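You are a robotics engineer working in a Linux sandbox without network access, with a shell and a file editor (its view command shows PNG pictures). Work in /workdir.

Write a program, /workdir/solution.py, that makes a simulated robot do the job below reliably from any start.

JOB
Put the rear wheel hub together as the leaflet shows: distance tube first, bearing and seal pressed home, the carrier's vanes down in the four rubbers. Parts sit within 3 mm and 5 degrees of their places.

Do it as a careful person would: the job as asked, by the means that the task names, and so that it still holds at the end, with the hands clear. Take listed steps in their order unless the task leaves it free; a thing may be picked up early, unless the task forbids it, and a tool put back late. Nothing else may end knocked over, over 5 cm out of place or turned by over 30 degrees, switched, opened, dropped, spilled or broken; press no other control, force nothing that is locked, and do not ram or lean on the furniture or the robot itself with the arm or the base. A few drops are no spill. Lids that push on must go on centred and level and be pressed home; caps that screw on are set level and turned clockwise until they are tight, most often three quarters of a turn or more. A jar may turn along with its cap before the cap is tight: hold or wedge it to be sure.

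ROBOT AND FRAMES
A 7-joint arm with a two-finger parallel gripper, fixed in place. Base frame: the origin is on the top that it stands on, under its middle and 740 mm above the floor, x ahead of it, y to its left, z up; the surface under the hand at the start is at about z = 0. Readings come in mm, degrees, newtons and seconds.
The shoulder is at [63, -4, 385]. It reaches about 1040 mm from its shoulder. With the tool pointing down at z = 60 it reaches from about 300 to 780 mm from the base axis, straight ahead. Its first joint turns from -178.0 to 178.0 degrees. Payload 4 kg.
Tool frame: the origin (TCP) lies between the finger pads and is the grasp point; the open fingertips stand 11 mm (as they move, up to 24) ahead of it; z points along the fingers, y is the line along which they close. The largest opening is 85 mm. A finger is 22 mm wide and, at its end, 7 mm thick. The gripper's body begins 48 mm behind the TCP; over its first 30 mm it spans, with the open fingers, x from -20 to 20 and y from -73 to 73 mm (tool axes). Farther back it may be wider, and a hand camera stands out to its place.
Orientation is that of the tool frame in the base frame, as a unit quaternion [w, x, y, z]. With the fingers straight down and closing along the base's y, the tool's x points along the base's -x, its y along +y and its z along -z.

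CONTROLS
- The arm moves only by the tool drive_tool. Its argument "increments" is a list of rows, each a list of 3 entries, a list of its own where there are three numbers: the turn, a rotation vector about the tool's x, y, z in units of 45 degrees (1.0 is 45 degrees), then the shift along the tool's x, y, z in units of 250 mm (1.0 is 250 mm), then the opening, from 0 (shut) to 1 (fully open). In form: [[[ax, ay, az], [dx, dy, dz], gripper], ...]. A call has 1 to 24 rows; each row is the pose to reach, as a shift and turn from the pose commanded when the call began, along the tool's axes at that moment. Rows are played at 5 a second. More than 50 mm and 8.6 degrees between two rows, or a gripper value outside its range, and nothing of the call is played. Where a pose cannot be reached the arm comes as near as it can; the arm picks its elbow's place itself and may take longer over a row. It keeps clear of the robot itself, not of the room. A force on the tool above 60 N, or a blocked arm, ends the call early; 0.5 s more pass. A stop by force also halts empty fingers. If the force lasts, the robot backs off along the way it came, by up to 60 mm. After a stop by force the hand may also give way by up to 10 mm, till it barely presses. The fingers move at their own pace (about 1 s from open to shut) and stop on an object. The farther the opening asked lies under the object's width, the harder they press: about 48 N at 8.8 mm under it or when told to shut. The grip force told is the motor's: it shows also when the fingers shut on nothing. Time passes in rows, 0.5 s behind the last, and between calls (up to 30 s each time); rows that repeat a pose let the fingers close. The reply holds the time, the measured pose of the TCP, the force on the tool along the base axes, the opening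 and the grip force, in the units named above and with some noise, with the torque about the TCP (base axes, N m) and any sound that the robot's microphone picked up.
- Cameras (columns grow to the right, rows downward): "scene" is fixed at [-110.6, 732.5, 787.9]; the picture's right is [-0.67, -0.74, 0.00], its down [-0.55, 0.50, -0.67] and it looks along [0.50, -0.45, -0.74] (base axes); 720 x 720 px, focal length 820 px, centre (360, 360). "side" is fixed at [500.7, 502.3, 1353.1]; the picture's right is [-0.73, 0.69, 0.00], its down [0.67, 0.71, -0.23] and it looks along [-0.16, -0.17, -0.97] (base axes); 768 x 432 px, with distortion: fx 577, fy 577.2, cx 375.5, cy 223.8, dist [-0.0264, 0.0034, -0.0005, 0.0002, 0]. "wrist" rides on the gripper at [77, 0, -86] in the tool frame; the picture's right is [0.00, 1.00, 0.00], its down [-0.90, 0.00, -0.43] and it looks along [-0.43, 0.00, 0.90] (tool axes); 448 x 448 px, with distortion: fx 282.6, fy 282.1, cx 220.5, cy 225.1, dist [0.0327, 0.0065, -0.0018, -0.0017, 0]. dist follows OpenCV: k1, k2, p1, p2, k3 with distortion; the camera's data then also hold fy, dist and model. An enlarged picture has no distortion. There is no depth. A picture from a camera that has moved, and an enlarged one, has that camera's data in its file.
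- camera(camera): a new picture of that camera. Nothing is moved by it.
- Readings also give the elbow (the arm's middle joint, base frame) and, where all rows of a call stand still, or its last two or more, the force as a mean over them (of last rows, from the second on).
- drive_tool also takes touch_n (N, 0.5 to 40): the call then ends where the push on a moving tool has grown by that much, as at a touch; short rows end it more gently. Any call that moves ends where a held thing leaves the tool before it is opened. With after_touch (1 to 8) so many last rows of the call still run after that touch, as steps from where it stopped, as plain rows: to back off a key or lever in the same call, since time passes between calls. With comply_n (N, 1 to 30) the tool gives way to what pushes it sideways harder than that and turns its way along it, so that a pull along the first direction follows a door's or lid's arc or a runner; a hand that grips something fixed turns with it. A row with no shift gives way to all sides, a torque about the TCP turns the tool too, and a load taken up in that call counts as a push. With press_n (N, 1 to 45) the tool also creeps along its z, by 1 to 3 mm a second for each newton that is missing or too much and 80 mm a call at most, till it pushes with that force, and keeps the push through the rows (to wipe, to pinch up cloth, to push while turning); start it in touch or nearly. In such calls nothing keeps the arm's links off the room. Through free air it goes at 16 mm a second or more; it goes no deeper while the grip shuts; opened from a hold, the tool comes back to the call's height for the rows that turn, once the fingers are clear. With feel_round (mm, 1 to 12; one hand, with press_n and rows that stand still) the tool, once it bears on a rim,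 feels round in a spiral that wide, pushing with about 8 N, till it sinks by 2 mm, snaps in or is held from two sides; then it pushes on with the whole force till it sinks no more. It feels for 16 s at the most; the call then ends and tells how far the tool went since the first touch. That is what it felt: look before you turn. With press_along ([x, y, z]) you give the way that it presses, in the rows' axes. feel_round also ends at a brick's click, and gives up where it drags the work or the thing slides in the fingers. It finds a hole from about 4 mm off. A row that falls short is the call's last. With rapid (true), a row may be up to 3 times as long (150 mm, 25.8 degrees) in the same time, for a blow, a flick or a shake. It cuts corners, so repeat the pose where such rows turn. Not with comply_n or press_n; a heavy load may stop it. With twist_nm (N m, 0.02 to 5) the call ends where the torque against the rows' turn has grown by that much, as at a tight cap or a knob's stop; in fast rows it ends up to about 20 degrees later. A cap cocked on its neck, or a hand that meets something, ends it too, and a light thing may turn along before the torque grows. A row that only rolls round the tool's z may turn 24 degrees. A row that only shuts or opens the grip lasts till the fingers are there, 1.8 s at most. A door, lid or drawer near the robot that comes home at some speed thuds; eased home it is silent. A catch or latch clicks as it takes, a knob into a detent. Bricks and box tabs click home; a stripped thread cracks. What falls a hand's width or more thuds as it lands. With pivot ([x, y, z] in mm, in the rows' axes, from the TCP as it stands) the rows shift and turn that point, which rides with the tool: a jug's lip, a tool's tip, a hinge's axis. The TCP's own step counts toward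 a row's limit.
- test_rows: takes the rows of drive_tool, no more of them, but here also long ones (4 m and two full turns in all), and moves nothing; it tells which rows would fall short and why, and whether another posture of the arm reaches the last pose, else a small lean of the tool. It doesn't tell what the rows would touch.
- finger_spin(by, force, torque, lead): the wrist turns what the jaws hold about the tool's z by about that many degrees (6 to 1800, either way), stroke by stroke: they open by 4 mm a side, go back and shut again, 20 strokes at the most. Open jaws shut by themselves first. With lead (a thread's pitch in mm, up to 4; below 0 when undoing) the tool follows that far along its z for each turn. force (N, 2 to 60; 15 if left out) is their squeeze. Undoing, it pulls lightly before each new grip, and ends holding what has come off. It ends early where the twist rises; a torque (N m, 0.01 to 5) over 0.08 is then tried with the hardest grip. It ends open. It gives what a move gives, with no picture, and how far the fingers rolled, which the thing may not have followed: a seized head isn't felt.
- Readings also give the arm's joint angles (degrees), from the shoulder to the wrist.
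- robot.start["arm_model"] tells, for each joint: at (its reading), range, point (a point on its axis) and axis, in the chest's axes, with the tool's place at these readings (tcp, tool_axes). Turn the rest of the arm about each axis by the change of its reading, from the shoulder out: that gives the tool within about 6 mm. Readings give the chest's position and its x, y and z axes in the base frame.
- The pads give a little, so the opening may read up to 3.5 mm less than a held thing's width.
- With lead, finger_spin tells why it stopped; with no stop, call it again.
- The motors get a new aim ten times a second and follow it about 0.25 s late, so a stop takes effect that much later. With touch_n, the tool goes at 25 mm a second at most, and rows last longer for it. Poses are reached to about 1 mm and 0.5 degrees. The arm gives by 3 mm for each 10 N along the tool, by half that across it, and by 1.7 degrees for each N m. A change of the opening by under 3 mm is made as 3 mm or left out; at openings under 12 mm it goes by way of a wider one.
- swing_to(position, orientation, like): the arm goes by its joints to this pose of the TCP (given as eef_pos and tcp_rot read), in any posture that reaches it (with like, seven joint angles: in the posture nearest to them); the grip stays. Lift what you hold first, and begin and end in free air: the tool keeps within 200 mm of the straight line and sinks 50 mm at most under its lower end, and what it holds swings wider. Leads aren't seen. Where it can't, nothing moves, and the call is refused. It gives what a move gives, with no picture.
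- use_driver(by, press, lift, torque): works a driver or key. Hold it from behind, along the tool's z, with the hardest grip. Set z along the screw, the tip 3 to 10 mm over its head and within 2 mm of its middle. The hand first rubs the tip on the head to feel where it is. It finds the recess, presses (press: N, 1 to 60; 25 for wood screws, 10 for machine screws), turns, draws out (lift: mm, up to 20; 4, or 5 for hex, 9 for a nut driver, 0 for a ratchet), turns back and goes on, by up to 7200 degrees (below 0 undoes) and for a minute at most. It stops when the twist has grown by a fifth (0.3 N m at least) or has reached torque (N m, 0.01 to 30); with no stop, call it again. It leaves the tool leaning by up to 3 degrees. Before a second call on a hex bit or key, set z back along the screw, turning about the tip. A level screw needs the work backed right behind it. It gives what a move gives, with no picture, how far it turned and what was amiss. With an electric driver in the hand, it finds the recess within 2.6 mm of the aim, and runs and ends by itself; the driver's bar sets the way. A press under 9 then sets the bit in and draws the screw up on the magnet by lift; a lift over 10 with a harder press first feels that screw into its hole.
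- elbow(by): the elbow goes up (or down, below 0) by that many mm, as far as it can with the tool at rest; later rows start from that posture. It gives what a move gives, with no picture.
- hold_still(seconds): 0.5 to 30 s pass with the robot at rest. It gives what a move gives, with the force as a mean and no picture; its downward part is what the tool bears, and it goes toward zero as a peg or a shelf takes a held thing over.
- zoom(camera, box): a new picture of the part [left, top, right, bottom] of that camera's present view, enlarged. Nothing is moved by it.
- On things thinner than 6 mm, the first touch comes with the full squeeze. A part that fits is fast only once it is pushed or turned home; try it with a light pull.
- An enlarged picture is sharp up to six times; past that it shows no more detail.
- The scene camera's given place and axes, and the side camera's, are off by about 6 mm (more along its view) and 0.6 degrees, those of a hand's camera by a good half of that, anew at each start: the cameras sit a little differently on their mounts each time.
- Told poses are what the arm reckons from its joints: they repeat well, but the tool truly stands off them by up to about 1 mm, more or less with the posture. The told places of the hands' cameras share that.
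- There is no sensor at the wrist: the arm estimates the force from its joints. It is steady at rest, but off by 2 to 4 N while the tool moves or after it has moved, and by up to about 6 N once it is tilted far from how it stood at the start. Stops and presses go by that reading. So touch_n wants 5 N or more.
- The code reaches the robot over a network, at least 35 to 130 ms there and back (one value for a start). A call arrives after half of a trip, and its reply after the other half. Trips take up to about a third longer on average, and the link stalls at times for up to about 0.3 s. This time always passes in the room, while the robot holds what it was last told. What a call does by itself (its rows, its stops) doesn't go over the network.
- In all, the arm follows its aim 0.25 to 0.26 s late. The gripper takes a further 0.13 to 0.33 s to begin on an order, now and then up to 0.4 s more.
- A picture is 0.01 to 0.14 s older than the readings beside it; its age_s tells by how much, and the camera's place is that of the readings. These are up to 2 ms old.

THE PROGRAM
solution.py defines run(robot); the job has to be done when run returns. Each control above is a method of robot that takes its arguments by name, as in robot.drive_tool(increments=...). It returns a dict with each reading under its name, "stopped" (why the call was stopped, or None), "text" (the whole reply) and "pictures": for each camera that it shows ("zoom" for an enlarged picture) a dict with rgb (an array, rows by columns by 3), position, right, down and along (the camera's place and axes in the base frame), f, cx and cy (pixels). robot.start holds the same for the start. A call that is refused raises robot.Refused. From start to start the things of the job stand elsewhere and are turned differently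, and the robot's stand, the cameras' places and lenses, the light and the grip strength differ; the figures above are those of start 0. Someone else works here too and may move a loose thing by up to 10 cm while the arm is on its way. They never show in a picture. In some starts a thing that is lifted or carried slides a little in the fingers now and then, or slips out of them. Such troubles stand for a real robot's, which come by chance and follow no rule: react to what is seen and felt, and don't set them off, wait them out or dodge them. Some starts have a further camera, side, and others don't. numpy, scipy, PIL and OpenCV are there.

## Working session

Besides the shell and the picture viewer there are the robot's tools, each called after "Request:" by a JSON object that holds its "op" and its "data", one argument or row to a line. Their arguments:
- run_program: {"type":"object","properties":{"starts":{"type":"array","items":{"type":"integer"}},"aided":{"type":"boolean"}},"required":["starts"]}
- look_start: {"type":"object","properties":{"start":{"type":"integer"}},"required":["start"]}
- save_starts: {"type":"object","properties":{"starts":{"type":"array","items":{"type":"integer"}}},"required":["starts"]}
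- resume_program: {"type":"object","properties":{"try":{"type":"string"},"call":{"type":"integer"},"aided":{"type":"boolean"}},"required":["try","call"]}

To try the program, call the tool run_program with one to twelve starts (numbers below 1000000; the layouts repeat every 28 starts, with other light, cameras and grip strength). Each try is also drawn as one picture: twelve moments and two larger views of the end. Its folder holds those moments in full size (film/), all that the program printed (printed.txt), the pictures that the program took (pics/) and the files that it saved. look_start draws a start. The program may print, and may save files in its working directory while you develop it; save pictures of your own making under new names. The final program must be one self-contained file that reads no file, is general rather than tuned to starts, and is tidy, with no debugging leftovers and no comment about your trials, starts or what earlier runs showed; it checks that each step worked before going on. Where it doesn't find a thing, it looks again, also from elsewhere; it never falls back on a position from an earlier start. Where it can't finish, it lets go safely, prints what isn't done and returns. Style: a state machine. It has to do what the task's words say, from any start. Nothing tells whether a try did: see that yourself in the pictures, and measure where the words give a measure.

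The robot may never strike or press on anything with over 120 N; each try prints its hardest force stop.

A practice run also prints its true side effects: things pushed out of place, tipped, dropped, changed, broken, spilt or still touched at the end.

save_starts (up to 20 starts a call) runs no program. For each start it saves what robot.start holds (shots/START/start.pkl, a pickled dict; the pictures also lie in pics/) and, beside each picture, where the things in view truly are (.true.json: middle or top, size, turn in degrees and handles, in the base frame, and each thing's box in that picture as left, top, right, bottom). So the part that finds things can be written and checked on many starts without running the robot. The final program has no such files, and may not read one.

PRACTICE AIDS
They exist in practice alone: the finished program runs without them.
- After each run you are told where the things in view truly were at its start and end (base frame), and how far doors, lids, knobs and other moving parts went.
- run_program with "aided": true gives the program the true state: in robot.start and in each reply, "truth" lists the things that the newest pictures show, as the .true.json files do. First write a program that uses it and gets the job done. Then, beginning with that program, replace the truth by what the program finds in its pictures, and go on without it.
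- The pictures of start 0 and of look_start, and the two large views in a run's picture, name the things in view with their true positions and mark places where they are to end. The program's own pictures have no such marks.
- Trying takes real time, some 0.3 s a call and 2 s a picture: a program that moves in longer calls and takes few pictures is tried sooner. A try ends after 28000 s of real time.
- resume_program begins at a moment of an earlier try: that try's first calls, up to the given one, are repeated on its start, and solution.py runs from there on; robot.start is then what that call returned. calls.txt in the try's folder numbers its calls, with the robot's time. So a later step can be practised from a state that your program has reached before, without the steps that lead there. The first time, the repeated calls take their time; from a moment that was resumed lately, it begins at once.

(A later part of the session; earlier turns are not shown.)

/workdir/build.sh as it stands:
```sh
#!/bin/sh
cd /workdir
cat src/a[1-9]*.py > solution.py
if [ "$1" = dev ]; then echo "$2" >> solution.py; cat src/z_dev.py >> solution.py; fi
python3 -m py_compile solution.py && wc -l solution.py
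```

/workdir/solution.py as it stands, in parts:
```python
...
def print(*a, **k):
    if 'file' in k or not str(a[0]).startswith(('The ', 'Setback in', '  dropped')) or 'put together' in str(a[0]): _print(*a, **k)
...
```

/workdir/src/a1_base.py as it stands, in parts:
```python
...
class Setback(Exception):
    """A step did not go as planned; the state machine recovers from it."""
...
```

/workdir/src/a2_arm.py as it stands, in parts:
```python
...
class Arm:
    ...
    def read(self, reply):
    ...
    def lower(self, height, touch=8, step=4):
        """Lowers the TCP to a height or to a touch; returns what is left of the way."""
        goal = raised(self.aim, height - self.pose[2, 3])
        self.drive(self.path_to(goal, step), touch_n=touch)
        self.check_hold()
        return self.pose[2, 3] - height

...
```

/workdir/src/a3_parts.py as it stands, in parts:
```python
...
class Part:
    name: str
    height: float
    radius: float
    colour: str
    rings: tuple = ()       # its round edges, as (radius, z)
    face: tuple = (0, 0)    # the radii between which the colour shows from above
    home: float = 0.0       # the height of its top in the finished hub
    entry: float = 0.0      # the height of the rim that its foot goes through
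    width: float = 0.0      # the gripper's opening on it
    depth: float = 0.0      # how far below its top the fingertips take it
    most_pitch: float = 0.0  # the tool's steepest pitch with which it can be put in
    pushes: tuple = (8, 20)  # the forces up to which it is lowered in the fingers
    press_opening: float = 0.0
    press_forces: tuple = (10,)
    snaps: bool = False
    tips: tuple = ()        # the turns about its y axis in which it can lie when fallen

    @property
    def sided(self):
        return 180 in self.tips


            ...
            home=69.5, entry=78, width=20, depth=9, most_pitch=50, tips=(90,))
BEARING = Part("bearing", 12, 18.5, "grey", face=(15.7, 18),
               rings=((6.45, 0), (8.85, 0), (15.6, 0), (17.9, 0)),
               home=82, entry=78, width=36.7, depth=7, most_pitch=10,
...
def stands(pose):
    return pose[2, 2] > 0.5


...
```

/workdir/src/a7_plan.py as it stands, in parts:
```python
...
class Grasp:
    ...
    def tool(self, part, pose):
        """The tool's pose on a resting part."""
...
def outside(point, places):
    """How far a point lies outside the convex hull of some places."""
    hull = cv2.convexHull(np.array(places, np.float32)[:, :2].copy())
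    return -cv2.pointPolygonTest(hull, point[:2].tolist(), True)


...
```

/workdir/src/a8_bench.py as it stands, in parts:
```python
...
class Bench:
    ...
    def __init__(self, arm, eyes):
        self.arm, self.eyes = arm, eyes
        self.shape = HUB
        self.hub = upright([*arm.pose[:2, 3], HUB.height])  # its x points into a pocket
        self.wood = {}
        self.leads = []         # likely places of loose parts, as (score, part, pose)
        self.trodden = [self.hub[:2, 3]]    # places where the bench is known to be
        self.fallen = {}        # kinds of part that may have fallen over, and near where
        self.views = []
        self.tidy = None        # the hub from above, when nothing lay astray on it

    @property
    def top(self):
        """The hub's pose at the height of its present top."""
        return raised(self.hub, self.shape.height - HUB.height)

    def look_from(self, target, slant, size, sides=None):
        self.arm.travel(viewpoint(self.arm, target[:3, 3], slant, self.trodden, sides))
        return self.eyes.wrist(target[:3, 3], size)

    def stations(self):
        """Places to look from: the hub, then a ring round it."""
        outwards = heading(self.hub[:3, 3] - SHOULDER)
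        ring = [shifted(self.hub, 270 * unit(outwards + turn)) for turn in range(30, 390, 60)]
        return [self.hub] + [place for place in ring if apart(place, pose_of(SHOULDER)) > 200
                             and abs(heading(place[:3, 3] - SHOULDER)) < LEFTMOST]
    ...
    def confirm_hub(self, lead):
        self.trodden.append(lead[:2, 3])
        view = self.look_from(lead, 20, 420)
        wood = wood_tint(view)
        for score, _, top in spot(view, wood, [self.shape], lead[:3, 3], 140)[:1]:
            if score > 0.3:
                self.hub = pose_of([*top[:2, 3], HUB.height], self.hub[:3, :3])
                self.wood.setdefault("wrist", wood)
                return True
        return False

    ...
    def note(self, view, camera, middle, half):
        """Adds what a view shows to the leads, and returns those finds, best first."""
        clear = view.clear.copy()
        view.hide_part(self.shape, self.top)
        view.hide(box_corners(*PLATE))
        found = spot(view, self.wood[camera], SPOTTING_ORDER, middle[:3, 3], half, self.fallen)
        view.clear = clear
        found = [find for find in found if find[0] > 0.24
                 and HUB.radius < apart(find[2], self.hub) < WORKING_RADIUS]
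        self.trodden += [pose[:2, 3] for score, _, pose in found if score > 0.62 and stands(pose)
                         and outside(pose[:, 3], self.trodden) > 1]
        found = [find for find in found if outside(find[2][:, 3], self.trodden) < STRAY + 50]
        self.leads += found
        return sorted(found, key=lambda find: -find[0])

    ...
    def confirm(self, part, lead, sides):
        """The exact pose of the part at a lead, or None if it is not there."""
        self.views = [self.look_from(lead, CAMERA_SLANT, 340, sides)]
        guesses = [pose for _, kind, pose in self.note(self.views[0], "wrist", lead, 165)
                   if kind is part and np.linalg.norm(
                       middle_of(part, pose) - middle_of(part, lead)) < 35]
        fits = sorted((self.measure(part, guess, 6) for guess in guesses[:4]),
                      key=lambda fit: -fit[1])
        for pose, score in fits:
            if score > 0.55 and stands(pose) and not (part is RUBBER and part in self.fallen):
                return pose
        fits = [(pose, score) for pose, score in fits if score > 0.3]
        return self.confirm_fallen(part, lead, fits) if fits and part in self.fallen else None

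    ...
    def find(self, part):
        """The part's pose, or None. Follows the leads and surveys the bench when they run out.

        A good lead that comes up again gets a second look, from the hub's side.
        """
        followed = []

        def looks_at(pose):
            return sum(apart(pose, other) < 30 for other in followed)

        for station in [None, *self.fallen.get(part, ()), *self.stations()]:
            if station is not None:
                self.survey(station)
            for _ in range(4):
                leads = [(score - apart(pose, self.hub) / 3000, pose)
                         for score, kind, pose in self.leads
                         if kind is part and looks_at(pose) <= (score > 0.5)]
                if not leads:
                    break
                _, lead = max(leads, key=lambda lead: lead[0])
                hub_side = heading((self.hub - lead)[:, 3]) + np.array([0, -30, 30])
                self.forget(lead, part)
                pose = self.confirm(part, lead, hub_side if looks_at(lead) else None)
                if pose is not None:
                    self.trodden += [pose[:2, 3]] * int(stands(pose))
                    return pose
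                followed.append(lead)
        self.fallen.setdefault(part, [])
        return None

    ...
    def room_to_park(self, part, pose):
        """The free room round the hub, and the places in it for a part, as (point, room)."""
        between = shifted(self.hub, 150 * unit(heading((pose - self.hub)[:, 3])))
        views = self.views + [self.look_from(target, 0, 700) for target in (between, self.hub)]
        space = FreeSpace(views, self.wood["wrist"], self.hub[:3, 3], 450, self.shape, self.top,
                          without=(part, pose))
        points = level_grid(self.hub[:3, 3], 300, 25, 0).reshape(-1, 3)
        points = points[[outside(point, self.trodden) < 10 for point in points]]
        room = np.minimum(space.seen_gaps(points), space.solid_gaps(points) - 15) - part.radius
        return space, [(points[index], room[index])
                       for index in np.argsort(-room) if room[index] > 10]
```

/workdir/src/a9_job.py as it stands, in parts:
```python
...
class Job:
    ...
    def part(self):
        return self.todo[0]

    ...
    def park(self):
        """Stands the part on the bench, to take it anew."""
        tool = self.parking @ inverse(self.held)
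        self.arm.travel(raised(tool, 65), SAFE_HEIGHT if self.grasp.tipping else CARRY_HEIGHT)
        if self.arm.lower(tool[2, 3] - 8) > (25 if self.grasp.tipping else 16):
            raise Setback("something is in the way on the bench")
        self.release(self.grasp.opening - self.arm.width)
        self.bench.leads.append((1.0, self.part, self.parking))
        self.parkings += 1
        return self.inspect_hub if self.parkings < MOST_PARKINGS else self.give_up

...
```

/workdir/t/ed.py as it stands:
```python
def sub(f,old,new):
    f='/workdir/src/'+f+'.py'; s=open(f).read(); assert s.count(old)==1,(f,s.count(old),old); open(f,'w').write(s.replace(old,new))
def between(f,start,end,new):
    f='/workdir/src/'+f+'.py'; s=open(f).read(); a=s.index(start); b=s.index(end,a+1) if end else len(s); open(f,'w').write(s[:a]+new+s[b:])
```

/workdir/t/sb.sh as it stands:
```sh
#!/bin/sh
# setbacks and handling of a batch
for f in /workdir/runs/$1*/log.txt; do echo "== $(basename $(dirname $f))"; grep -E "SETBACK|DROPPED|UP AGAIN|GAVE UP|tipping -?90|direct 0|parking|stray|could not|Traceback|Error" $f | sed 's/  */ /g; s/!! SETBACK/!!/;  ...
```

```bash
cd /workdir && cp -r src src_bak8 && cat > /tmp/e.py <<'EOF'
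exec(open('/workdir/t/ed.py').read())
sub('a8_bench', '''        self.trodden = [self.hub[:2, 3]]    # places where the bench is known to be
''', '''        self.stood = []         # places where things were seen standing on the bench
        self.flown = [self.hub[:2, 3]]      # the hand's start, and where the hub seemed to be
''')
sub('a8_bench', '''    def look_from(self, target, slant, size, sides=None):
''', '''    @property
    def trodden(self):
        """Places between which there are no walls, though there may be no bench either."""
        return self.stood + self.flown

    def look_from(self, target, slant, size, sides=None):
''')
sub('a8_bench', '''        self.trodden.append(lead[:2, 3])
''', '''        self.flown.append(lead[:2, 3])
''')
sub('a8_bench', '''                self.wood.setdefault("wrist", wood)
''', '''                self.stood.append(top[:2, 3])
                self.wood.setdefault("wrist", wood)
''')
sub('a8_bench', '''        self.trodden += [pose[:2, 3] for score, _, pose in found if score > 0.62 and stands(pose)
                         and outside(pose[:, 3], self.trodden) > 1]
''', '''        self.stood += [pose[:2, 3] for score, _, pose in found if score > 0.62 and stands(pose)
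                       and outside(pose[:, 3], self.stood) > 1]
''')
sub('a8_bench', '''self.trodden += [pose[:2, 3]] * int(stands(pose))''', '''self.stood += [pose[:2, 3]] * int(stands(pose))''')
sub('a8_bench', '''outside(point, self.trodden) < 10 for point''', '''outside(point, self.stood) < 10 for point''')
sub('a8_bench', '''            if score > 0.55 and stands(pose) and not''', '''            if score > part.sure and stands(pose) and not''')
sub('a3_parts', '''    home: float = 0.0       # the height''', '''    sure: float = 0.55      # the score above which a fit to its edges is trusted
    home: float = 0.0       # the height''')
sub('a3_parts', '''BEARING = Part("bearing", 12, 18.5, "grey", face=(15.7, 18),
''', '''BEARING = Part("bearing", 12, 18.5, "grey", face=(15.7, 18), sure=0.45,
''')
sub('a9_job', '''        if self.arm.lower(tool[2, 3] - 8) > (25 if self.grasp.tipping else 16):
            raise Setback("something is in the way on the bench")
''', '''        if not 2 < self.arm.lower(tool[2, 3] - 8) < (25 if self.grasp.tipping else 16):
            raise Setback("it does not meet the bench where it should")
''')
EOF
python3 /tmp/e.py && ./build.sh dev && grep -n "trodden\|stood\|flown" src/a*.py; cat src/a5_fit.py; cat t/conf.py
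```

```text
2061 solution.py
src/a8_bench.py:21:        self.stood = []         # places where things were seen standing on the bench
src/a8_bench.py:22:        self.flown = [self.hub[:2, 3]]      # the hand's start, and where the hub seemed to be
src/a8_bench.py:33:    def trodden(self):
src/a8_bench.py:35:        return self.stood + self.flown
src/a8_bench.py:38:        self.arm.travel(viewpoint(self.arm, target[:3, 3], slant, self.trodden, sides))
src/a8_bench.py:62:        self.flown.append(lead[:2, 3])
src/a8_bench.py:68:                self.stood.append(top[:2, 3])
src/a8_bench.py:190:        self.stood += [pose[:2, 3] for score, _, pose in found if score > 0.62 and stands(pose)
src/a8_bench.py:191:                       and outside(pose[:, 3], self.stood) > 1]
src/a8_bench.py:192:        found = [find for find in found if outside(find[2][:, 3], self.trodden) < STRAY + 50]
src/a8_bench.py:287:                    self.stood += [pose[:2, 3]] * int(stands(pose))
src/a8_bench.py:310:        points = points[[outside(point, self.stood) < 10 for point in points]]
# ---------------------------------------------------------------- fitting outlines to pictures

def nudged(pose, axes, six):
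    """The pose after a shift and a turn about its origin, both given in some axes."""
    return pose_of(pose[:3, 3] + axes @ six[:3], rotation_of(axes @ six[3:]) @ pose[:3, :3])


def search(view, outline, pose, spans, step, axes=np.eye(3)):
    """Tries a grid of nudges (spans: three shifts, three turns); gives the best pose and its score.

    The score is the share of the outline that lies along clear edges of the picture.
    """
    lever = np.linalg.norm(outline[:, 0], axis=1).mean()
    steps = [step] * 3 + [np.degrees(step / lever)] * 3
    grid = box_corners(*(np.arange(-round(span / size), round(span / size) + 1) * size
                         for span, size in zip(spans, steps)))
    field = edge_field(view.logs, max(0.6 * step * view.scale_at(pose[:3, 3]), 0.8))
    field *= view.clear[..., None]
    to_eye = inverse(view.eye)
    rotations = to_eye[:3, :3] @ rotation_of(grid[:, 3:] @ axes.T) @ pose[:3, :3]
    origins = apply(to_eye, pose[:3, 3] + grid[:, :3] @ axes.T)
    local = outline.reshape(-1, 3).astype(np.float32) @ rotations.transpose(0, 2, 1).astype(
        np.float32) + origins[:, None].astype(np.float32)
    pixels = view.pixels_of(local)
    across, down = np.moveaxis(pixels[:, 1::2] - pixels[:, ::2], -1, 0)
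    found = sample(field, pixels[:, ::2])
    agreement = (found[..., 0] * (down ** 2 - across ** 2) - found[..., 1] * 2 * across * down) / (
        across ** 2 + down ** 2 + 1e-12)
    best = agreement.sum(axis=1).argmax()
    pose = nudged(pose, axes, grid[best])
    seen = max(view.sees(apply(pose, outline[:, 0])).sum(), 0.3 * len(outline))
    return pose, agreement[best].sum() / seen


def match(view, outline, pose):
    """Finds the picture's edges right beside an outline: points, pixels and normals per mm."""
    scale = view.scale_at(pose[:3, 3])
    pixels, beside = np.moveaxis(view.project(apply(pose, outline)), 1, 0)
    normals = (beside - pixels) @ [[0, 1], [-1, 0]]
    normals /= np.linalg.norm(normals, axis=1, keepdims=True) + 1e-9
    offsets = np.linspace(-1, 1, 25) * max(0.5 * scale, 1.3)
    probes = pixels[:, None] + normals[:, None] * offsets[:, None]
    across, down = (sample(slope, probes, cv2.INTER_CUBIC)
                    for slope in slopes(view.logs, max(0.13 * scale, 0.7)))
    strength = np.linalg.norm(across * normals[:, None, :1] + down * normals[:, None, 1:], axis=2)
    peak = strength.argmax(axis=1)
    good = ((peak > 0) & (peak < len(offsets) - 1) & (strength.max(axis=1) > 0.07)
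            & (sample(view.clear, probes).min(axis=1) > 0.9))
    return outline[good, 0], (pixels + normals * offsets[peak, None])[good], normals[good] / scale


def solve(views, matches, to_eyes, spreads):
    """Robust least squares for the numbers that lay matched points on their edges.

    to_eyes(numbers) gives the part's pose in each camera; spreads tell how far each
    number is expected to be from zero (0: it is fixed).
    """
    def misses(numbers):
        return np.concatenate([
            ((view.pixels_of(apply(to_eye, points)) - pixels) * normals).sum(axis=1)
            for view, (points, pixels, normals), to_eye in zip(views, matches, to_eyes(numbers))])

    spreads = np.array(spreads, float)
    basis = np.diag(spreads)[spreads > 0]
    values = np.zeros(len(basis))
    for noise in (3, 1, 0.4, 0.2, 0.12, 0.12):
        miss = misses(values @ basis)
        slope = np.stack([misses(values @ basis + 1e-3 * row) - miss for row in basis], 1) / 1e-3
        trust = 25 * len(views) / max(len(miss), 25) / (0.12 ** 2 * (1 + (miss / noise) ** 2))
        values -= np.linalg.solve(slope.T @ (trust[:, None] * slope) + np.eye(len(basis)),
                                  slope.T @ (trust * miss) + values)
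    return values @ basis


def refine(view, outline, pose, spreads, axes=np.eye(3)):
    """Polishes a pose that is already within half a millimetre; gives it and its score."""
    to_eye, start = inverse(view.eye), pose
    for _ in range(2):
        six = solve([view], [match(view, outline, pose)],
                    lambda six: [to_eye @ nudged(start, axes, six)], spreads)
        pose = nudged(start, axes, six)
    return search(view, outline, pose, [0] * 6, 0.25)


def fit_standing(view, part, pose, slack):
    """The pose and score of a part that rests level within slack mm of a guess."""
    turns = part is RUBBER or lean_of(pose) > 45
    step = max(slack / 7, 0.3)
    pose, _ = search(view, outline_of(part, view, pose), pose,
                     [slack, slack, 0, 0, 0, turns * min(3 * slack, 18)], step)
    while step > 0.3:
        slack, step = 1.6 * step, max(step / 3, 0.3)
        pose, _ = search(view, outline_of(part, view, pose), pose,
                         [slack, slack, 0, 0, 0, turns * 2.5 * slack], step)
    return refine(view, outline_of(part, view, pose), pose, [2, 2, 0, 0, 0, turns * 3])


def fit_turn(view, marks, pose):
    """The turn about its axis of a part with marks at every quarter turn, and its score."""
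    pose, _ = search(view, marks, pose, [0, 0, 0, 0, 0, 46], 0.9)
    return search(view, marks, pose, [0, 0, 0, 0, 0, 1.5], 0.15)


def fit_held(view, part, pose):
    """The pose and score of a held part, which may have slid or swivelled between the pads."""
    def outline_at(pose):
        outline = outline_of(part, view, pose)
        if part is RUBBER:
            return outline * [RUBBER_SQUASH, 1, 1]
        return np.concatenate([outline, NUTS if part is CARRIER else flank_of(part, view, pose)])

    axes, turn = view.tool[:3, :3], 2 * (part in (RUBBER, CARRIER))
    steady, _ = search(view, outline_at(pose), pose, [0.8, 0.8, 0, 0, 0, turn], 0.4, axes)
    steady, steady_score = refine(view, outline_at(steady), steady, [2, 2, 0, 0, 0, turn], axes)
    slid, _ = search(view, outline_at(pose), pose, [9, 0, 9, 0, 25, 0], 1.1, axes)
    slid, _ = search(view, outline_at(slid), slid, [2, 0.8, 2.8, 0, 4, 0], 0.4, axes)
    slid, slid_score = refine(view, outline_at(slid), slid, [2, 2, 2, 0.5, 3, turn], axes)
    return (slid, slid_score) if slid_score > steady_score + 0.12 else (steady, steady_score)


def fit_hub_freely(view, hub):
    """The hub's pose and score in a view whose camera is not yet calibrated."""
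    outline, axes = rings_of(HUB), view.eye[:3, :3]
    hub, _ = search(view, outline[:len(outline) // 2:2], hub, [21, 21, 21, 0, 0, 0], 1.5, axes)
    hub, _ = search(view, outline, hub, [1.5, 1.5, 4, 0, 0, 0], 0.4, axes)
    return refine(view, outline, hub, [2, 2, 4, 0.3, 0.3, 0], axes)


def calibrate(views, hubs, told_mount):
    """The wrist camera's true mount, from the hub's pose as fitted in each view."""
    matches = [match(view, rings_of(HUB), hub) for view, hub in zip(views, hubs)]
    middle = np.median([hub[:3, 3] for hub in hubs], axis=0) * [1, 1, 0] + [0, 0, HUB.height]

    def to_eyes(numbers):
        return [inverse(view.tool @ told_mount @ twist(numbers[:6]))
                @ pose_of(middle + numbers[6:], hub[:3, :3]) for view, hub in zip(views, hubs)]

    numbers = solve(views, matches, to_eyes, [5, 5, 8, 0.5, 0.5, 0.4, 10, 10, 0.02])
    return told_mount @ twist(numbers[:6]), middle + numbers[6:]


import glob,re,sys,collections,numpy as np
D=collections.defaultdict(list)
for pre in sys.argv[1:]:
  for f in sorted(glob.glob('/workdir/runs/%s*/log.txt'%pre)):
    st=''
    for l in open(f):
        m=re.match(r'\s*[\d.]+ ([A-Z_]+) ',l)
        if m: st=m.group(1)
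        m=re.search(r'fit_standing ([a-z ]+) \[.* l([\d.]+) moved.* s([-\d.]+) (err \[(.*)\] yaw \S+ tilt (\d+))? ?(f\d+)',l)
        if m and st=='FIND_PART' and float(m.group(2))<5:
            ok=m.group(5) is not None and np.linalg.norm(np.array(m.group(5).split(),float))<4 and int(m.group(6)) in (0,180,1,179)
            D[(m.group(1),ok)].append((float(m.group(3)),f.split('/')[-2][:3]+'_'+f.split('start')[1].split('/')[0]+m.group(7)))
for k,v in sorted(D.items()):
    v.sort(reverse=not k[1]); print(k,len(v),[a for a,_ in v[:14]],[b for _,b in v[:4]])
```

```bash
cd /workdir && python3 -c "
import solution as s, numpy as np
print(s.outside(np.array([3.,4,0]),[np.array([0.,0])]), s.outside(np.array([3.,4,0]),[np.array([0.,0]),np.array([6.,0])]))"; rm -f log.txt
```

```text
5.0 4.0
```

Request:
{"op": "run_program", "data": {
  "starts": [50,42,70,71,72,73,74,75,76,77,78,79],
  "aided": true
}}

```text
start 50: the program ran to its end; ended at 809 s after 574 calls; force stops 0; side effects: none; picture: runs/048_start50/film.png
truly, at the start (base frame, mm): rear wheel hub middle [430.0, 178.0, 39.0], turned 44.0 degrees; long distance tube middle [395.0, -105.0, 28.0], turned 135.0 degrees; sprocket carrier middle [571.0, 318.0, 27.0], turned 65.0 degrees; gold axle collar middle [197.0, 112.0, 13.0], turned -44.0 degrees; black damper rubber middle [526.0, 108.0, 14.0], turned -65.0 degrees; black damper rubber middle [285.0, 83.0, 14.0], turned 61.0 degrees; black damper rubber middle [254.0, 185.0, 14.0], turned -73.0 degrees; black damper rubber middle [228.0, -1.0, 14.0], turned 88.0 degrees; wheel bearing middle [431.0, 21.0, 6.0], turned -125.0 degrees; brown dust seal middle [733.0, 286.0, 5.0], turned 150.0 degrees
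truly, at the end (base frame, mm): rear wheel hub middle [430.0, 178.0, 39.0], turned 44.0 degrees; long distance tube middle [429.0, 178.0, 42.0], turned 176.0 degrees; sprocket carrier middle [429.0, 178.0, 93.0], turned 44.0 degrees; gold axle collar middle [429.0, 178.0, 123.0], turned -61.0 degrees; black damper rubber middle [401.0, 150.0, 72.0], turned -136.0 degrees; black damper rubber middle [402.0, 207.0, 72.0], turned 134.0 degrees; black damper rubber middle [458.0, 149.0, 72.0], turned -45.0 degrees; black damper rubber middle [459.0, 206.0, 72.0], turned 44.0 degrees; wheel bearing middle [430.0, 178.0, 76.0], turned -96.0 degrees; brown dust seal middle [429.0, 178.0, 120.0], turned -145.0 degrees; leaflet middle [277.0, 421.0, 133.0], turned 44.0 degrees
The hub is put together.
clock 809 calls 574 pics 132 real 901

start 42: the program ran to its end; ended at 793 s after 577 calls; force stops 0; side effects: none; picture: runs/048_start42/film.png
truly, at the start (base frame, mm): rear wheel hub middle [402.0, -166.0, 39.0], turned 172.0 degrees; long distance tube middle [548.0, -184.0, 28.0], turned 69.0 degrees; sprocket carrier middle [223.0, -173.0, 27.0], turned -176.0 degrees; gold axle collar middle [621.0, -19.0, 13.0], turned -155.0 degrees; black damper rubber middle [540.0, 24.0, 14.0], turned -105.0 degrees; black damper rubber middle [699.0, 22.0, 14.0], turned -92.0 degrees; black damper rubber middle [700.0, -161.0, 14.0], turned 115.0 degrees; black damper rubber middle [568.0, -116.0, 14.0], turned -132.0 degrees; wheel bearing middle [354.0, 38.0, 6.0], turned -10.0 degrees; brown dust seal middle [248.0, 34.0, 5.0], turned -15.0 degrees; leaflet middle [412.0, -437.0, 133.0], turned -178.0 degrees
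truly, at the end (base frame, mm): rear wheel hub middle [402.0, -166.0, 39.0], turned 172.0 degrees; long distance tube middle [402.0, -166.0, 42.0], turned 46.0 degrees; sprocket carrier middle [403.0, -166.0, 93.0], turned 172.0 degrees; gold axle collar middle [403.0, -166.0, 123.0], turned -179.0 degrees; black damper rubber middle [443.0, -171.0, 72.0], turned -8.0 degrees; black damper rubber middle [363.0, -160.0, 72.0], turned 172.0 degrees; black damper rubber middle [409.0, -126.0, 72.0], turned 81.0 degrees; black damper rubber middle [397.0, -206.0, 72.0], turned -97.0 degrees; wheel bearing middle [402.0, -166.0, 76.0], turned -31.0 degrees; brown dust seal middle [403.0, -166.0, 120.0], turned 7.0 degrees; leaflet middle [412.0, -437.0, 133.0], turned -178.0 degrees
The hub is put together.
clock 793 calls 577 pics 162 real 910

start 70: the program ran to its end; ended at 749 s after 529 calls; force stops 0; side effects: none; picture: runs/048_start70/film.png
truly, at the start (base frame, mm): rear wheel hub middle [402.0, -166.0, 39.0], turned 172.0 degrees; long distance tube middle [548.0, -184.0, 28.0], turned 69.0 degrees; sprocket carrier middle [223.0, -173.0, 27.0], turned -176.0 degrees; gold axle collar middle [621.0, -19.0, 13.0], turned -155.0 degrees; black damper rubber middle [540.0, 24.0, 14.0], turned -105.0 degrees; black damper rubber middle [699.0, 22.0, 14.0], turned -92.0 degrees; black damper rubber middle [700.0, -161.0, 14.0], turned 115.0 degrees; black damper rubber middle [568.0, -116.0, 14.0], turned -132.0 degrees; wheel bearing middle [354.0, 38.0, 6.0], turned -10.0 degrees; brown dust seal middle [248.0, 34.0, 5.0], turned -15.0 degrees
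truly, at the end (base frame, mm): rear wheel hub middle [402.0, -166.0, 39.0], turned 172.0 degrees; long distance tube middle [402.0, -165.0, 42.0], turned 45.0 degrees; sprocket carrier middle [402.0, -166.0, 93.0], turned 172.0 degrees; gold axle collar middle [403.0, -166.0, 123.0], turned -179.0 degrees; black damper rubber middle [443.0, -171.0, 72.0], turned -8.0 degrees; black damper rubber middle [363.0, -160.0, 72.0], turned 172.0 degrees; black damper rubber middle [408.0, -126.0, 72.0], turned 82.0 degrees; black damper rubber middle [397.0, -206.0, 72.0], turned -98.0 degrees; wheel bearing middle [402.0, -166.0, 76.0], turned -32.0 degrees; brown dust seal middle [402.0, -166.0, 120.0], turned -60.0 degrees; leaflet middle [412.0, -437.0, 133.0], turned -178.0 degrees
The hub is put together.
clock 749 calls 529 pics 124 real 888

start 71: the program ran to its end; ended at 610 s after 441 calls; force stops 1, the hardest at 60 N; side effects: none; picture: runs/048_start71/film.png
truly, at the start (base frame, mm): rear wheel hub middle [422.0, 116.0, 39.0], turned 171.0 degrees; long distance tube middle [624.0, 159.0, 28.0], turned 7.0 degrees; sprocket carrier middle [601.0, 323.0, 27.0], turned 135.0 degrees; gold axle collar middle [540.0, 41.0, 13.0], turned 155.0 degrees; black damper rubber middle [421.0, -163.0, 14.0], turned 138.0 degrees; black damper rubber middle [308.0, -20.0, 14.0], turned -13.0 degrees; black damper rubber middle [499.0, -34.0, 14.0], turned 109.0 degrees; black damper rubber middle [318.0, -131.0, 14.0], turned 154.0 degrees; wheel bearing middle [601.0, 100.0, 6.0], turned -48.0 degrees; brown dust seal middle [740.0, 231.0, 5.0], turned -103.0 degrees; leaflet middle [302.0, 360.0, 133.0], turned 43.0 degrees
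truly, at the end (base frame, mm): rear wheel hub middle [422.0, 116.0, 39.0], turned 171.0 degrees; long distance tube middle [422.0, 116.0, 42.0], turned -1.0 degrees; sprocket carrier middle [422.0, 116.0, 93.0], turned 80.0 degrees; gold axle collar middle [423.0, 116.0, 123.0], turned 176.0 degrees; black damper rubber middle [382.0, 123.0, 72.0], turned 170.0 degrees; black damper rubber middle [416.0, 76.0, 72.0], turned -99.0 degrees; black damper rubber middle [429.0, 156.0, 72.0], turned 80.0 degrees; black damper rubber middle [462.0, 110.0, 72.0], turned -9.0 degrees; wheel bearing middle [422.0, 116.0, 76.0], turned -44.0 degrees; brown dust seal middle [422.0, 116.0, 120.0], turned -145.0 degrees; leaflet middle [302.0, 360.0, 133.0], turned 43.0 degrees
The hub is put together.
clock 610 calls 441 pics 98 real 725

start 72: the program ran to its end; ended at 613 s after 446 calls; force stops 0; side effects: none; picture: runs/048_start72/film.png
truly, at the start (base frame, mm): rear wheel hub middle [505.0, 121.0, 39.0], turned -142.0 degrees; long distance tube middle [652.0, 145.0, 28.0], turned -24.0 degrees; sprocket carrier middle [641.0, 338.0, 27.0], turned 123.0 degrees; gold axle collar middle [382.0, 68.0, 13.0], turned 3.0 degrees; black damper rubber middle [427.0, -13.0, 14.0], turned -62.0 degrees; black damper rubber middle [371.0, -113.0, 14.0], turned -34.0 degrees; black damper rubber middle [283.0, -221.0, 14.0], turned 9.0 degrees; black damper rubber middle [318.0, 18.0, 14.0], turned 158.0 degrees; wheel bearing middle [679.0, 50.0, 6.0], turned -143.0 degrees; brown dust seal middle [603.0, 195.0, 5.0], turned -26.0 degrees
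truly, at the end (base frame, mm): rear wheel hub middle [505.0, 121.0, 39.0], turned -142.0 degrees; long distance tube middle [505.0, 120.0, 42.0], turned -27.0 degrees; sprocket carrier middle [505.0, 121.0, 93.0], turned 128.0 degrees; gold axle collar middle [505.0, 121.0, 123.0], turned 26.0 degrees; black damper rubber middle [530.0, 89.0, 72.0], turned -51.0 degrees; black damper rubber middle [474.0, 96.0, 72.0], turned -142.0 degrees; black damper rubber middle [537.0, 146.0, 72.0], turned 37.0 degrees; black damper rubber middle [481.0, 153.0, 72.0], turned 128.0 degrees; wheel bearing middle [505.0, 121.0, 76.0], turned -120.0 degrees; brown dust seal middle [505.0, 121.0, 120.0], turned -36.0 degrees; leaflet middle [284.0, 398.0, 133.0], turned 35.0 degrees
The hub is put together.
clock 613 calls 446 pics 99 real 730

start 73: the program ran to its end; ended at 617 s after 461 calls; force stops 0; side effects: none; picture: runs/048_start73/film.png
truly, at the start (base frame, mm): rear wheel hub middle [435.0, 189.0, 39.0], turned 47.0 degrees; long distance tube middle [358.0, -24.0, 28.0], turned 136.0 degrees; sprocket carrier middle [612.0, 392.0, 27.0], turned 147.0 degrees; gold axle collar middle [518.0, -19.0, 13.0], turned -114.0 degrees; black damper rubber middle [293.0, 137.0, 14.0], turned 60.0 degrees; black damper rubber middle [324.0, 48.0, 14.0], turned -38.0 degrees; black damper rubber middle [579.0, 116.0, 14.0], turned -169.0 degrees; black damper rubber middle [419.0, 15.0, 14.0], turned -84.0 degrees; wheel bearing middle [510.0, 74.0, 6.0], turned -50.0 degrees; brown dust seal middle [679.0, 207.0, 5.0], turned 106.0 degrees
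truly, at the end (base frame, mm): rear wheel hub middle [435.0, 189.0, 39.0], turned 47.0 degrees; long distance tube middle [435.0, 189.0, 42.0], turned 169.0 degrees; sprocket carrier middle [435.0, 190.0, 93.0], turned 137.0 degrees; gold axle collar middle [435.0, 189.0, 123.0], turned -82.0 degrees; black damper rubber middle [406.0, 217.0, 72.0], turned 137.0 degrees; black damper rubber middle [408.0, 160.0, 72.0], turned -133.0 degrees; black damper rubber middle [465.0, 162.0, 72.0], turned -43.0 degrees; black damper rubber middle [463.0, 219.0, 72.0], turned 47.0 degrees; wheel bearing middle [435.0, 189.0, 76.0], turned -19.0 degrees; brown dust seal middle [435.0, 190.0, 120.0], turned 125.0 degrees; leaflet middle [272.0, 370.0, 133.0], turned 50.0 degrees
The hub is put together.
clock 617 calls 461 pics 118 real 740

start 74: the program ran to its end; ended at 666 s after 499 calls; force stops 0; side effects: none; picture: runs/048_start74/film.png
truly, at the start (base frame, mm): rear wheel hub middle [488.0, -261.0, 39.0], turned 166.0 degrees; long distance tube middle [340.0, -280.0, 28.0], turned -50.0 degrees; sprocket carrier middle [716.0, -280.0, 27.0], turned -71.0 degrees; gold axle collar middle [411.0, -120.0, 13.0], turned -152.0 degrees; black damper rubber middle [500.0, -412.0, 14.0], turned 158.0 degrees; black damper rubber middle [236.0, -302.0, 14.0], turned 16.0 degrees; black damper rubber middle [306.0, -173.0, 14.0], turned -1.0 degrees; black damper rubber middle [160.0, -210.0, 14.0], turned -161.0 degrees; wheel bearing middle [724.0, -414.0, 6.0], turned -97.0 degrees; brown dust seal middle [537.0, -133.0, 5.0], turned -19.0 degrees; leaflet middle [442.0, 47.0, 133.0], turned -6.0 degrees
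truly, at the end (base frame, mm): rear wheel hub middle [488.0, -261.0, 39.0], turned 166.0 degrees; long distance tube middle [488.0, -261.0, 42.0], turned -41.0 degrees; sprocket carrier middle [489.0, -261.0, 93.0], turned -105.0 degrees; gold axle collar middle [489.0, -261.0, 123.0], turned -150.0 degrees; black damper rubber middle [479.0, -300.0, 72.0], turned -104.0 degrees; black damper rubber middle [527.0, -271.0, 72.0], turned -15.0 degrees; black damper rubber middle [498.0, -222.0, 72.0], turned 76.0 degrees; black damper rubber middle [449.0, -251.0, 72.0], turned 166.0 degrees; wheel bearing middle [488.0, -261.0, 76.0], turned -102.0 degrees; brown dust seal middle [489.0, -261.0, 120.0], turned -1.0 degrees; leaflet middle [442.0, 47.0, 133.0], turned -6.0 degrees
The hub is put together.
clock 666 calls 499 pics 109 real 783

start 75: the program ran to its end; ended at 816 s after 562 calls; force stops 0; side effects: none; picture: runs/048_start75/film.png
truly, at the start (base frame, mm): rear wheel hub middle [159.0, 407.0, 39.0], turned 89.0 degrees; long distance tube middle [274.0, 326.0, 28.0], turned 178.0 degrees; sprocket carrier middle [159.0, 585.0, 27.0], turned -178.0 degrees; gold axle collar middle [349.0, 405.0, 13.0], turned 38.0 degrees; black damper rubber middle [293.0, 238.0, 14.0], turned -42.0 degrees; black damper rubber middle [193.0, 24.0, 14.0], turned 94.0 degrees; black damper rubber middle [119.0, 238.0, 14.0], turned 88.0 degrees; black damper rubber middle [183.0, 159.0, 14.0], turned -121.0 degrees; wheel bearing middle [289.0, 544.0, 6.0], turned -91.0 degrees; brown dust seal middle [196.0, 765.0, 5.0], turned -80.0 degrees; leaflet middle [-83.0, 485.0, 133.0], turned 104.0 degrees
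truly, at the end (base frame, mm): rear wheel hub middle [159.0, 407.0, 39.0], turned 89.0 degrees; long distance tube middle [159.0, 408.0, 42.0], turned -162.0 degrees; sprocket carrier middle [159.0, 408.0, 93.0], turned 179.0 degrees; gold axle collar middle [159.0, 408.0, 123.0], turned 52.0 degrees; black damper rubber middle [158.0, 367.0, 72.0], turned -91.0 degrees; black damper rubber middle [160.0, 448.0, 72.0], turned 88.0 degrees; black damper rubber middle [119.0, 409.0, 72.0], turned 178.0 degrees; black damper rubber middle [199.0, 407.0, 72.0], turned -1.0 degrees; wheel bearing middle [159.0, 407.0, 76.0], turned -92.0 degrees; brown dust seal middle [159.0, 408.0, 120.0], turned -78.0 degrees; leaflet middle [-83.0, 485.0, 133.0], turned 104.0 degrees
The hub is put together.
clock 816 calls 562 pics 130 real 905

start 76: the program ran to its end; ended at 740 s after 528 calls; force stops 0; side effects: none; picture: runs/048_start76/film.png
truly, at the start (base frame, mm): rear wheel hub middle [457.0, 202.0, 39.0], turned 144.0 degrees; long distance tube middle [812.0, 361.0, 28.0], turned -26.0 degrees; sprocket carrier middle [595.0, 343.0, 27.0], turned 53.0 degrees; gold axle collar middle [425.0, 13.0, 13.0], turned 17.0 degrees; black damper rubber middle [413.0, -68.0, 14.0], turned 74.0 degrees; black damper rubber middle [315.0, 42.0, 14.0], turned 59.0 degrees; black damper rubber middle [273.0, -115.0, 14.0], turned 94.0 degrees; black damper rubber middle [173.0, 49.0, 14.0], turned -66.0 degrees; wheel bearing middle [723.0, 187.0, 6.0], turned -5.0 degrees; brown dust seal middle [592.0, 160.0, 5.0], turned -111.0 degrees
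truly, at the end (base frame, mm): rear wheel hub middle [457.0, 202.0, 39.0], turned 144.0 degrees; long distance tube middle [456.0, 203.0, 42.0], turned -38.0 degrees; sprocket carrier middle [457.0, 202.0, 93.0], turned 54.0 degrees; gold axle collar middle [457.0, 202.0, 123.0], turned 41.0 degrees; black damper rubber middle [481.0, 235.0, 72.0], turned 53.0 degrees; black damper rubber middle [424.0, 226.0, 72.0], turned 144.0 degrees; black damper rubber middle [433.0, 170.0, 72.0], turned -127.0 degrees; black damper rubber middle [490.0, 179.0, 72.0], turned -36.0 degrees; wheel bearing middle [457.0, 202.0, 76.0], turned 3.0 degrees; brown dust seal middle [457.0, 202.0, 120.0], turned -93.0 degrees; leaflet middle [275.0, 402.0, 133.0], turned 36.0 degrees
The hub is put together.
clock 740 calls 528 pics 140 real 882

start 77: the program ran to its end; ended at 685 s after 503 calls; force stops 0; side effects: none; picture: runs/048_start77/film.png
truly, at the start (base frame, mm): rear wheel hub middle [377.0, -258.0, 39.0], turned -8.0 degrees; long distance tube middle [449.0, -84.0, 28.0], turned 109.0 degrees; sprocket carrier middle [616.0, -181.0, 27.0], turned 34.0 degrees; gold axle collar middle [81.0, -223.0, 13.0], turned 57.0 degrees; black damper rubber middle [208.0, -184.0, 14.0], turned -112.0 degrees; black damper rubber middle [76.0, -162.0, 14.0], turned -90.0 degrees; black damper rubber middle [183.0, -306.0, 14.0], turned -153.0 degrees; black damper rubber middle [330.0, -125.0, 14.0], turned 51.0 degrees; wheel bearing middle [674.0, -351.0, 6.0], turned 50.0 degrees; brown dust seal middle [551.0, -369.0, 5.0], turned 172.0 degrees
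truly, at the end (base frame, mm): rear wheel hub middle [377.0, -258.0, 39.0], turned -8.0 degrees; long distance tube middle [377.0, -259.0, 42.0], turned 130.0 degrees; sprocket carrier middle [377.0, -259.0, 93.0], turned -8.0 degrees; gold axle collar middle [377.0, -258.0, 123.0], turned 108.0 degrees; black damper rubber middle [372.0, -298.0, 72.0], turned -98.0 degrees; black damper rubber middle [338.0, -253.0, 72.0], turned 173.0 degrees; black damper rubber middle [417.0, -264.0, 72.0], turned -7.0 degrees; black damper rubber middle [383.0, -218.0, 72.0], turned 82.0 degrees; wheel bearing middle [377.0, -258.0, 76.0], turned 44.0 degrees; brown dust seal middle [377.0, -259.0, 120.0], turned 167.0 degrees; leaflet middle [442.0, 61.0, 133.0], turned -5.0 degrees
The hub is put together.
clock 685 calls 503 pics 123 real 816

start 78: the program ran to its end; ended at 729 s after 532 calls; force stops 0; side effects: none; picture: runs/048_start78/film.png
truly, at the start (base frame, mm): rear wheel hub middle [430.0, 178.0, 39.0], turned 44.0 degrees; long distance tube middle [395.0, -105.0, 28.0], turned 135.0 degrees; sprocket carrier middle [571.0, 318.0, 27.0], turned 65.0 degrees; gold axle collar middle [197.0, 112.0, 13.0], turned -44.0 degrees; black damper rubber middle [526.0, 108.0, 14.0], turned -65.0 degrees; black damper rubber middle [285.0, 83.0, 14.0], turned 61.0 degrees; black damper rubber middle [254.0, 185.0, 14.0], turned -73.0 degrees; black damper rubber middle [228.0, -1.0, 14.0], turned 88.0 degrees; wheel bearing middle [431.0, 21.0, 6.0], turned -125.0 degrees; brown dust seal middle [733.0, 286.0, 5.0], turned 150.0 degrees
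truly, at the end (base frame, mm): rear wheel hub middle [430.0, 178.0, 39.0], turned 44.0 degrees; long distance tube middle [429.0, 178.0, 42.0], turned 172.0 degrees; sprocket carrier middle [430.0, 178.0, 93.0], turned 44.0 degrees; gold axle collar middle [430.0, 178.0, 123.0], turned -61.0 degrees; black damper rubber middle [401.0, 150.0, 72.0], turned -135.0 degrees; black damper rubber middle [402.0, 207.0, 72.0], turned 134.0 degrees; black damper rubber middle [458.0, 149.0, 72.0], turned -45.0 degrees; black damper rubber middle [459.0, 206.0, 72.0], turned 44.0 degrees; wheel bearing middle [430.0, 178.0, 76.0], turned -97.0 degrees; brown dust seal middle [430.0, 178.0, 120.0], turned 92.0 degrees; leaflet middle [277.0, 421.0, 133.0], turned 44.0 degrees
The hub is put together.
clock 729 calls 532 pics 117 real 817

start 79: the program ran to its end; ended at 672 s after 469 calls; force stops 0; side effects: none; picture: runs/048_start79/film.png
truly, at the start (base frame, mm): rear wheel hub middle [474.0, -172.0, 39.0], turned -157.0 degrees; long distance tube middle [336.0, -274.0, 28.0], turned -178.0 degrees; sprocket carrier middle [764.0, -164.0, 27.0], turned -154.0 degrees; gold axle collar middle [151.0, -370.0, 13.0], turned -66.0 degrees; black damper rubber middle [262.0, -313.0, 14.0], turned -94.0 degrees; black damper rubber middle [86.0, -195.0, 14.0], turned -9.0 degrees; black damper rubber middle [292.0, -118.0, 14.0], turned -74.0 degrees; black damper rubber middle [244.0, -207.0, 14.0], turned -174.0 degrees; wheel bearing middle [721.0, -395.0, 6.0], turned 177.0 degrees; brown dust seal middle [449.0, -339.0, 5.0], turned -154.0 degrees; leaflet middle [402.0, 54.0, 133.0], turned 4.0 degrees
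truly, at the end (base frame, mm): rear wheel hub middle [474.0, -172.0, 39.0], turned -157.0 degrees; long distance tube middle [473.0, -173.0, 42.0], turned -152.0 degrees; sprocket carrier middle [474.0, -172.0, 93.0], turned -157.0 degrees; gold axle collar middle [474.0, -172.0, 123.0], turned -14.0 degrees; black damper rubber middle [512.0, -157.0, 72.0], turned 22.0 degrees; black damper rubber middle [459.0, -135.0, 72.0], turned 113.0 degrees; black damper rubber middle [490.0, -209.0, 72.0], turned -66.0 degrees; black damper rubber middle [437.0, -188.0, 72.0], turned -156.0 degrees; wheel bearing middle [474.0, -172.0, 76.0], turned -175.0 degrees; brown dust seal middle [474.0, -172.0, 120.0], turned -136.0 degrees; leaflet middle [402.0, 54.0, 133.0], turned 4.0 degrees
The hub is put together.
clock 672 calls 469 pics 100 real 769
```

```bash
cd /workdir && t/sb.sh 048 | cut -c1-200 | head -70; grep -n -B8 -A6 "above 60\|60 N\|force on the tool" runs/048_start71/log.txt | grep -v "^--" | cut -c1-240 | head -40
```

```text
== 048_start42
 290.5 !! it is no longer where it was
 453.3 !! it is not in the fingers
 460.4 stray None f061 [('carrier', array([-181., -15., 27.]), 0)]
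 537.0 grasp yaw 15 pitch 22 tipping 0 w 21 direct 0 t0.0 gaps 63 43 solid 98
 542.5 parking [452.4 8.9 4.5] up [0. 0. 1.] of 102 strain 0.0 t0.1 gaps 32 14 solid 53
 599.1 !! it is not in the fingers
 606.0 stray None f080 [('seal', array([ 50.9, 168.2, 5. ]), 180)]
 626.9 grasp yaw 360 pitch 37 tipping -90 w 21 direct 0 t0.0 gaps 99 76 solid 55
 635.4 parking [652.1 -91.2 17.5] up [-0.2 -1. 0. ] of 135 strain 1.5 t0.3 gaps 20 20 solid 158
 663.5 !! it is not in the fingers
 670.3 stray None f089 [('seal', array([252.9, 80.7, 5. ]), 0)]
== 048_start50
 71.6 !! it is not in the fingers
 80.2 stray None f014 [('tube', array([ -34.7, -281.5, 28. ]), 0)]
 218.4 grasp yaw 331 pitch 16 tipping 0 w 25 direct 0 t0.0 gaps 32 31 solid 26
 230.0 parking [429.7 -22.5 14. ] up [-0. 0. 1.] of 37 strain 0.0 t0.0 gaps 62 25 solid 63
 331.4 grasp yaw 358 pitch 28 tipping 0 w 25 direct 0 t0.0 gaps 77 69 solid 72
 343.0 parking [404.7 -22.8 14. ] up [-0. 0. 1.] of 57 strain 0.0 t0.1 gaps 53 14 solid 63
 516.0 grasp yaw 295 pitch 0 tipping 0 w 73 direct 0 t0.0 gaps 99 93 solid 15
 518.9 parking [454.8 -22.4 14. ] up [0. 0. 1.] of 58 strain 0.0 t0.0 gaps 83 82 solid 55
== 048_start70
 473.2 !! it cannot be made out in the hand
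 476.7 !! it cannot be made out in the hand
 581.3 grasp yaw 15 pitch 22 tipping 0 w 21 direct 0 t0.0 gaps 64 44 solid 98
 589.4 parking [476.9 9. 4.5] up [0. 0. 1.] of 110 strain 0.0 t0.2 gaps 40 17 solid 65
== 048_start71
 211.1 grasp yaw 347 pitch 10 tipping 0 w 73 direct 0 t0.0 gaps 15 34 solid 26
 214.9 parking [497.1 -58.4 14. ] up [0. 0. 1.] of 36 strain 0.0 t0.0 gaps 48 54 solid 49
== 048_start72
 221.4 grasp yaw -22 pitch 10 tipping 0 w 73 direct 0 t0.0 gaps 31 87 solid 63
 232.8 parking [504.1 -79. 14. ] up [0. 0. 1.] of 49 strain 0.0 t0.0 gaps 88 34 solid 57
== 048_start73
== 048_start74
 108.4 grasp yaw 0 pitch -16 tipping 0 w 37 direct 0 t0.0 gaps 17 11 solid 113
 112.1 parking [ 612.4 -385.2 6. ] up [ 0. -0. 1.] of 70 strain 0.0 t0.1 gaps 32 28 solid 25
 121.9 !! it is no longer where it was
 136.8 grasp yaw 345 pitch -28 tipping 0 w 37 direct 0 t0.0 gaps 16 8 solid 121
 140.7 parking [ 362.4 -360.5 6. ] up [-0. -0. 1.] of 75 strain 0.0 t0.1 gaps 40 21 solid 31
== 048_start75
 168.7 grasp yaw 329 pitch 28 tipping 0 w 25 direct 0 t0.0 gaps 41 4 solid 36
 179.0 parking [309. 506.7 14. ] up [0. 0. 1.] of 26 strain 0.2 t0.0 gaps 54 32 solid 55
 352.3 grasp yaw 448 pitch 5 tipping 0 w 73 direct 0 t0.0 gaps 44 20 solid 4
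 356.7 parking [307.8 257.2 14. ] up [-0. -0. 1.] of 43 strain 0.0 t0.0 gaps 99 99 solid 66
 469.6 grasp yaw 4 pitch 35 tipping 0 w 25 direct 0 t0.0 gaps 67 72 solid 59
 482.4 parking [308.6 256.8 14. ] up [ 0. -0. 1.] of 42 strain 0.0 t0.1 gaps 49 30 solid 80
 538.4 !! it is no longer where it was
 669.9 grasp yaw 75 pitch -16 tipping 0 w 21 direct 0 t0.0 gaps 99 81 solid 173
 674.7 parking [183.8 656.9 4.5] up [-0. 0. 1.] of 104 strain 0.0 t0.2 gaps 99 99 solid 74
== 048_start76
 365.2 grasp yaw 384 pitch 28 tipping 0 w 25 direct 0 t0.0 gaps 56 16 solid 30
 376.9 parking [531.3 27.1 14. ] up [-0. -0. 1.] of 64 strain 0.0 t0.1 gaps 48 22 solid 60
 438.5 !! it is not in the fingers
 446.1 stray None f054 [('rubber', array([25. , 32.8, 72. ]), 0), ('rubber', array([-31. , 23.8, 72. ]), 0), ('rubber', array([-23
 490.2 !! it is not in the fingers
 496.4 stray None f063 [('rubber', array([24.9, 32.7, 72. ]), 0), ('rubber', array([-31.1, 23.7, 72. ]), 0), ('rubber', array([-23
== 048_start77
 269.6 grasp yaw 270 pitch 28 tipping 0 w 73 direct 0 t0.0 gaps 47 63 solid 23
 281.5 parking [401.5 -83.2 14. ] up [ 0. -0. 1.] of 40 strain 0.0 t0.2 gaps 20 25 solid 13
 403.0 !! it is no longer where it was
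 500.3 !! it is not in the fingers
 507.7 stray None f066 [('carrier', array([238.7, 55.2, 27. ]), 0)]
== 048_start78
 161.7 grasp yaw 331 pitch 16 tipping 0 w 25 direct 0 t0.0 gaps 33 32 solid 26
 166.8 parking [453.9 -22.2 14. ] up [-0. 0. 1.] of 45 strain 0.0 t0.1 gaps 76 25 solid 65
 323.3 grasp yaw 358 pitch 28 tipping 0 w 25 direct 0 t0.0 gaps 77 60 solid 72
 334.7 parking [403.8 -22. 14. ] up [0. 0. 1.] of 66 strain 0.0 t0.1 gaps 58 19 solid 63
 438.8 grasp yaw 295 pitch 0 tipping 0 w 73 direct 0 t0.0 gaps 99 93 solid 14
 441.5 parking [479. 3. 14.] up [0. 0. 1.] of 61 strain 0.0 t0.0 gaps 99 99 solid 34
== 048_start79
47-  68.2    settle res [ 0.2 -0.2  0.2] [-0.1 -0.   0.1]
48-  68.2    fit_held distance tube [421.8 116.6 140.8] y6.1 l0.2 moved [ 0. -0. -0.] s0.65 err [-0.1  0.7 -0.7] yaw 13.0 tilt 0 f012
49-  68.2    fit_standing hub [421.9 116.7  78. ] y-8.9 l0.0 moved [-0.1  0.3  0. ] s0.58 err [-0.1  0.7  0. ] yaw 171.0 tilt 0 f013
50-  68.2    turn -9.3 s0.46
51-  69.7    settle res [-0.  0. -0.] [-0.3  0.1 -0.3]
52-  69.7 INSERT distance tube call 54
53-  76.6    lower left 0.4 push 1.5 at [422.6 117.  101.4] off [0.3 0.2] 
54-  76.6 LET_GO distance tube call 56
55:  77.5    ~ drive_tool heard  stop stopped in row 1: the force on the tool passed its limit at 60 N (the readings are from after the stop); the commanded pose is now the measured one w 19.9 [423.2, 115.2, 102.4]
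56-  79.5    grip (27.9,) w 27.7 f 0 
57-  80.7 PRESS_HOME distance tube call 59
58-  86.4    settle res [-0.1 -0.2 -0.8] [ 0.6  0.1 -0.1]
59-  89.1    lower left 5.0 push -0.3 at [421.8 116.8  93.6] off [-0.1  0.1] stopped in row 11: the force o
60-  91.7    press (10,) z 93.6 push 12.0  
61-  92.8 INSPECT_HUB distance tube call 68
95- 132.0    lower left 1.5 push 5.4 at [421.1 116.5 101.2] off [-0.5 -0.1] 
96- 132.0 LET_GO bearing call 99
97- 134.0    grip (44.7,) w 44.9 f 0 
98- 135.1 PRESS_HOME bearing call 101
99- 138.0    settle res [-0.2 -0.2  0.4] [ 0.2 -0.1  0.2]
100- 140.6    lower left 6.7 push 2.0 at [422.3 116.9 107.4] off [0.6 0.3] stopped in row 10: the force o
101- 143.1    press (30,) z 107.1 push 29.7  
102- 146.2    ~ drive_tool heard snap
103:stops so far: 1, the hardest at 60 N stop None w 23.8 [422.0, 116.7, 106.2]
104- 146.2    press (45,) z 106.2 push 49.2 snap
105-stops so far: 1, the hardest at 60 
106- 147.3    ~ drive_tool heard  stop stopped in row 4: the held thing left the tool; the commanded pose is now the measured one w 24.2 [421.8, 116.6, 121.7]
107- 148.2 INSPECT_HUB bearing call 109
108- 152.8    travel [393.1 125.6 300.6] y-17.2 l10.2 q [ 31   9   5 119   9  45 -49]
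109- 152.8    fit_standing hub [421.8 116.5  78. ] y-9.3 l0.0 moved [ 0.1 -0.1  0. ] s0.53 err [-0.2  0.5  0. ] yaw 171.0 tilt 0 f022
376- 530.3 INSERT dust seal call 380
377- 532.2    lower left 1.0 push 3.6 at [417.9 127.9 144.2] off [-0.2 -0. ] 
378- 532.2 LET_GO dust seal call 381
379- 533.8    grip (16.5,) w 16.8 f 0 
380- 535.0 PRESS_HOME dust seal call 383
381- 540.7    settle res [-0.1 -0.  -0. ] [-0.2  0.3  0.2]
382- 543.3    lower left 6.3 push 0.8 at [422.5 116.2 149.4] off [ 0.6 -0.1] stopped in row 10: the force o
383- 545.9    ~ drive_tool heard snap
384:stops so far: 1, the hardest at 60 N stop None w 22.6 [422.9, 116.2, 148.2]
385- 545.9    press (30,) z 148.2 push 30.8 snap
```

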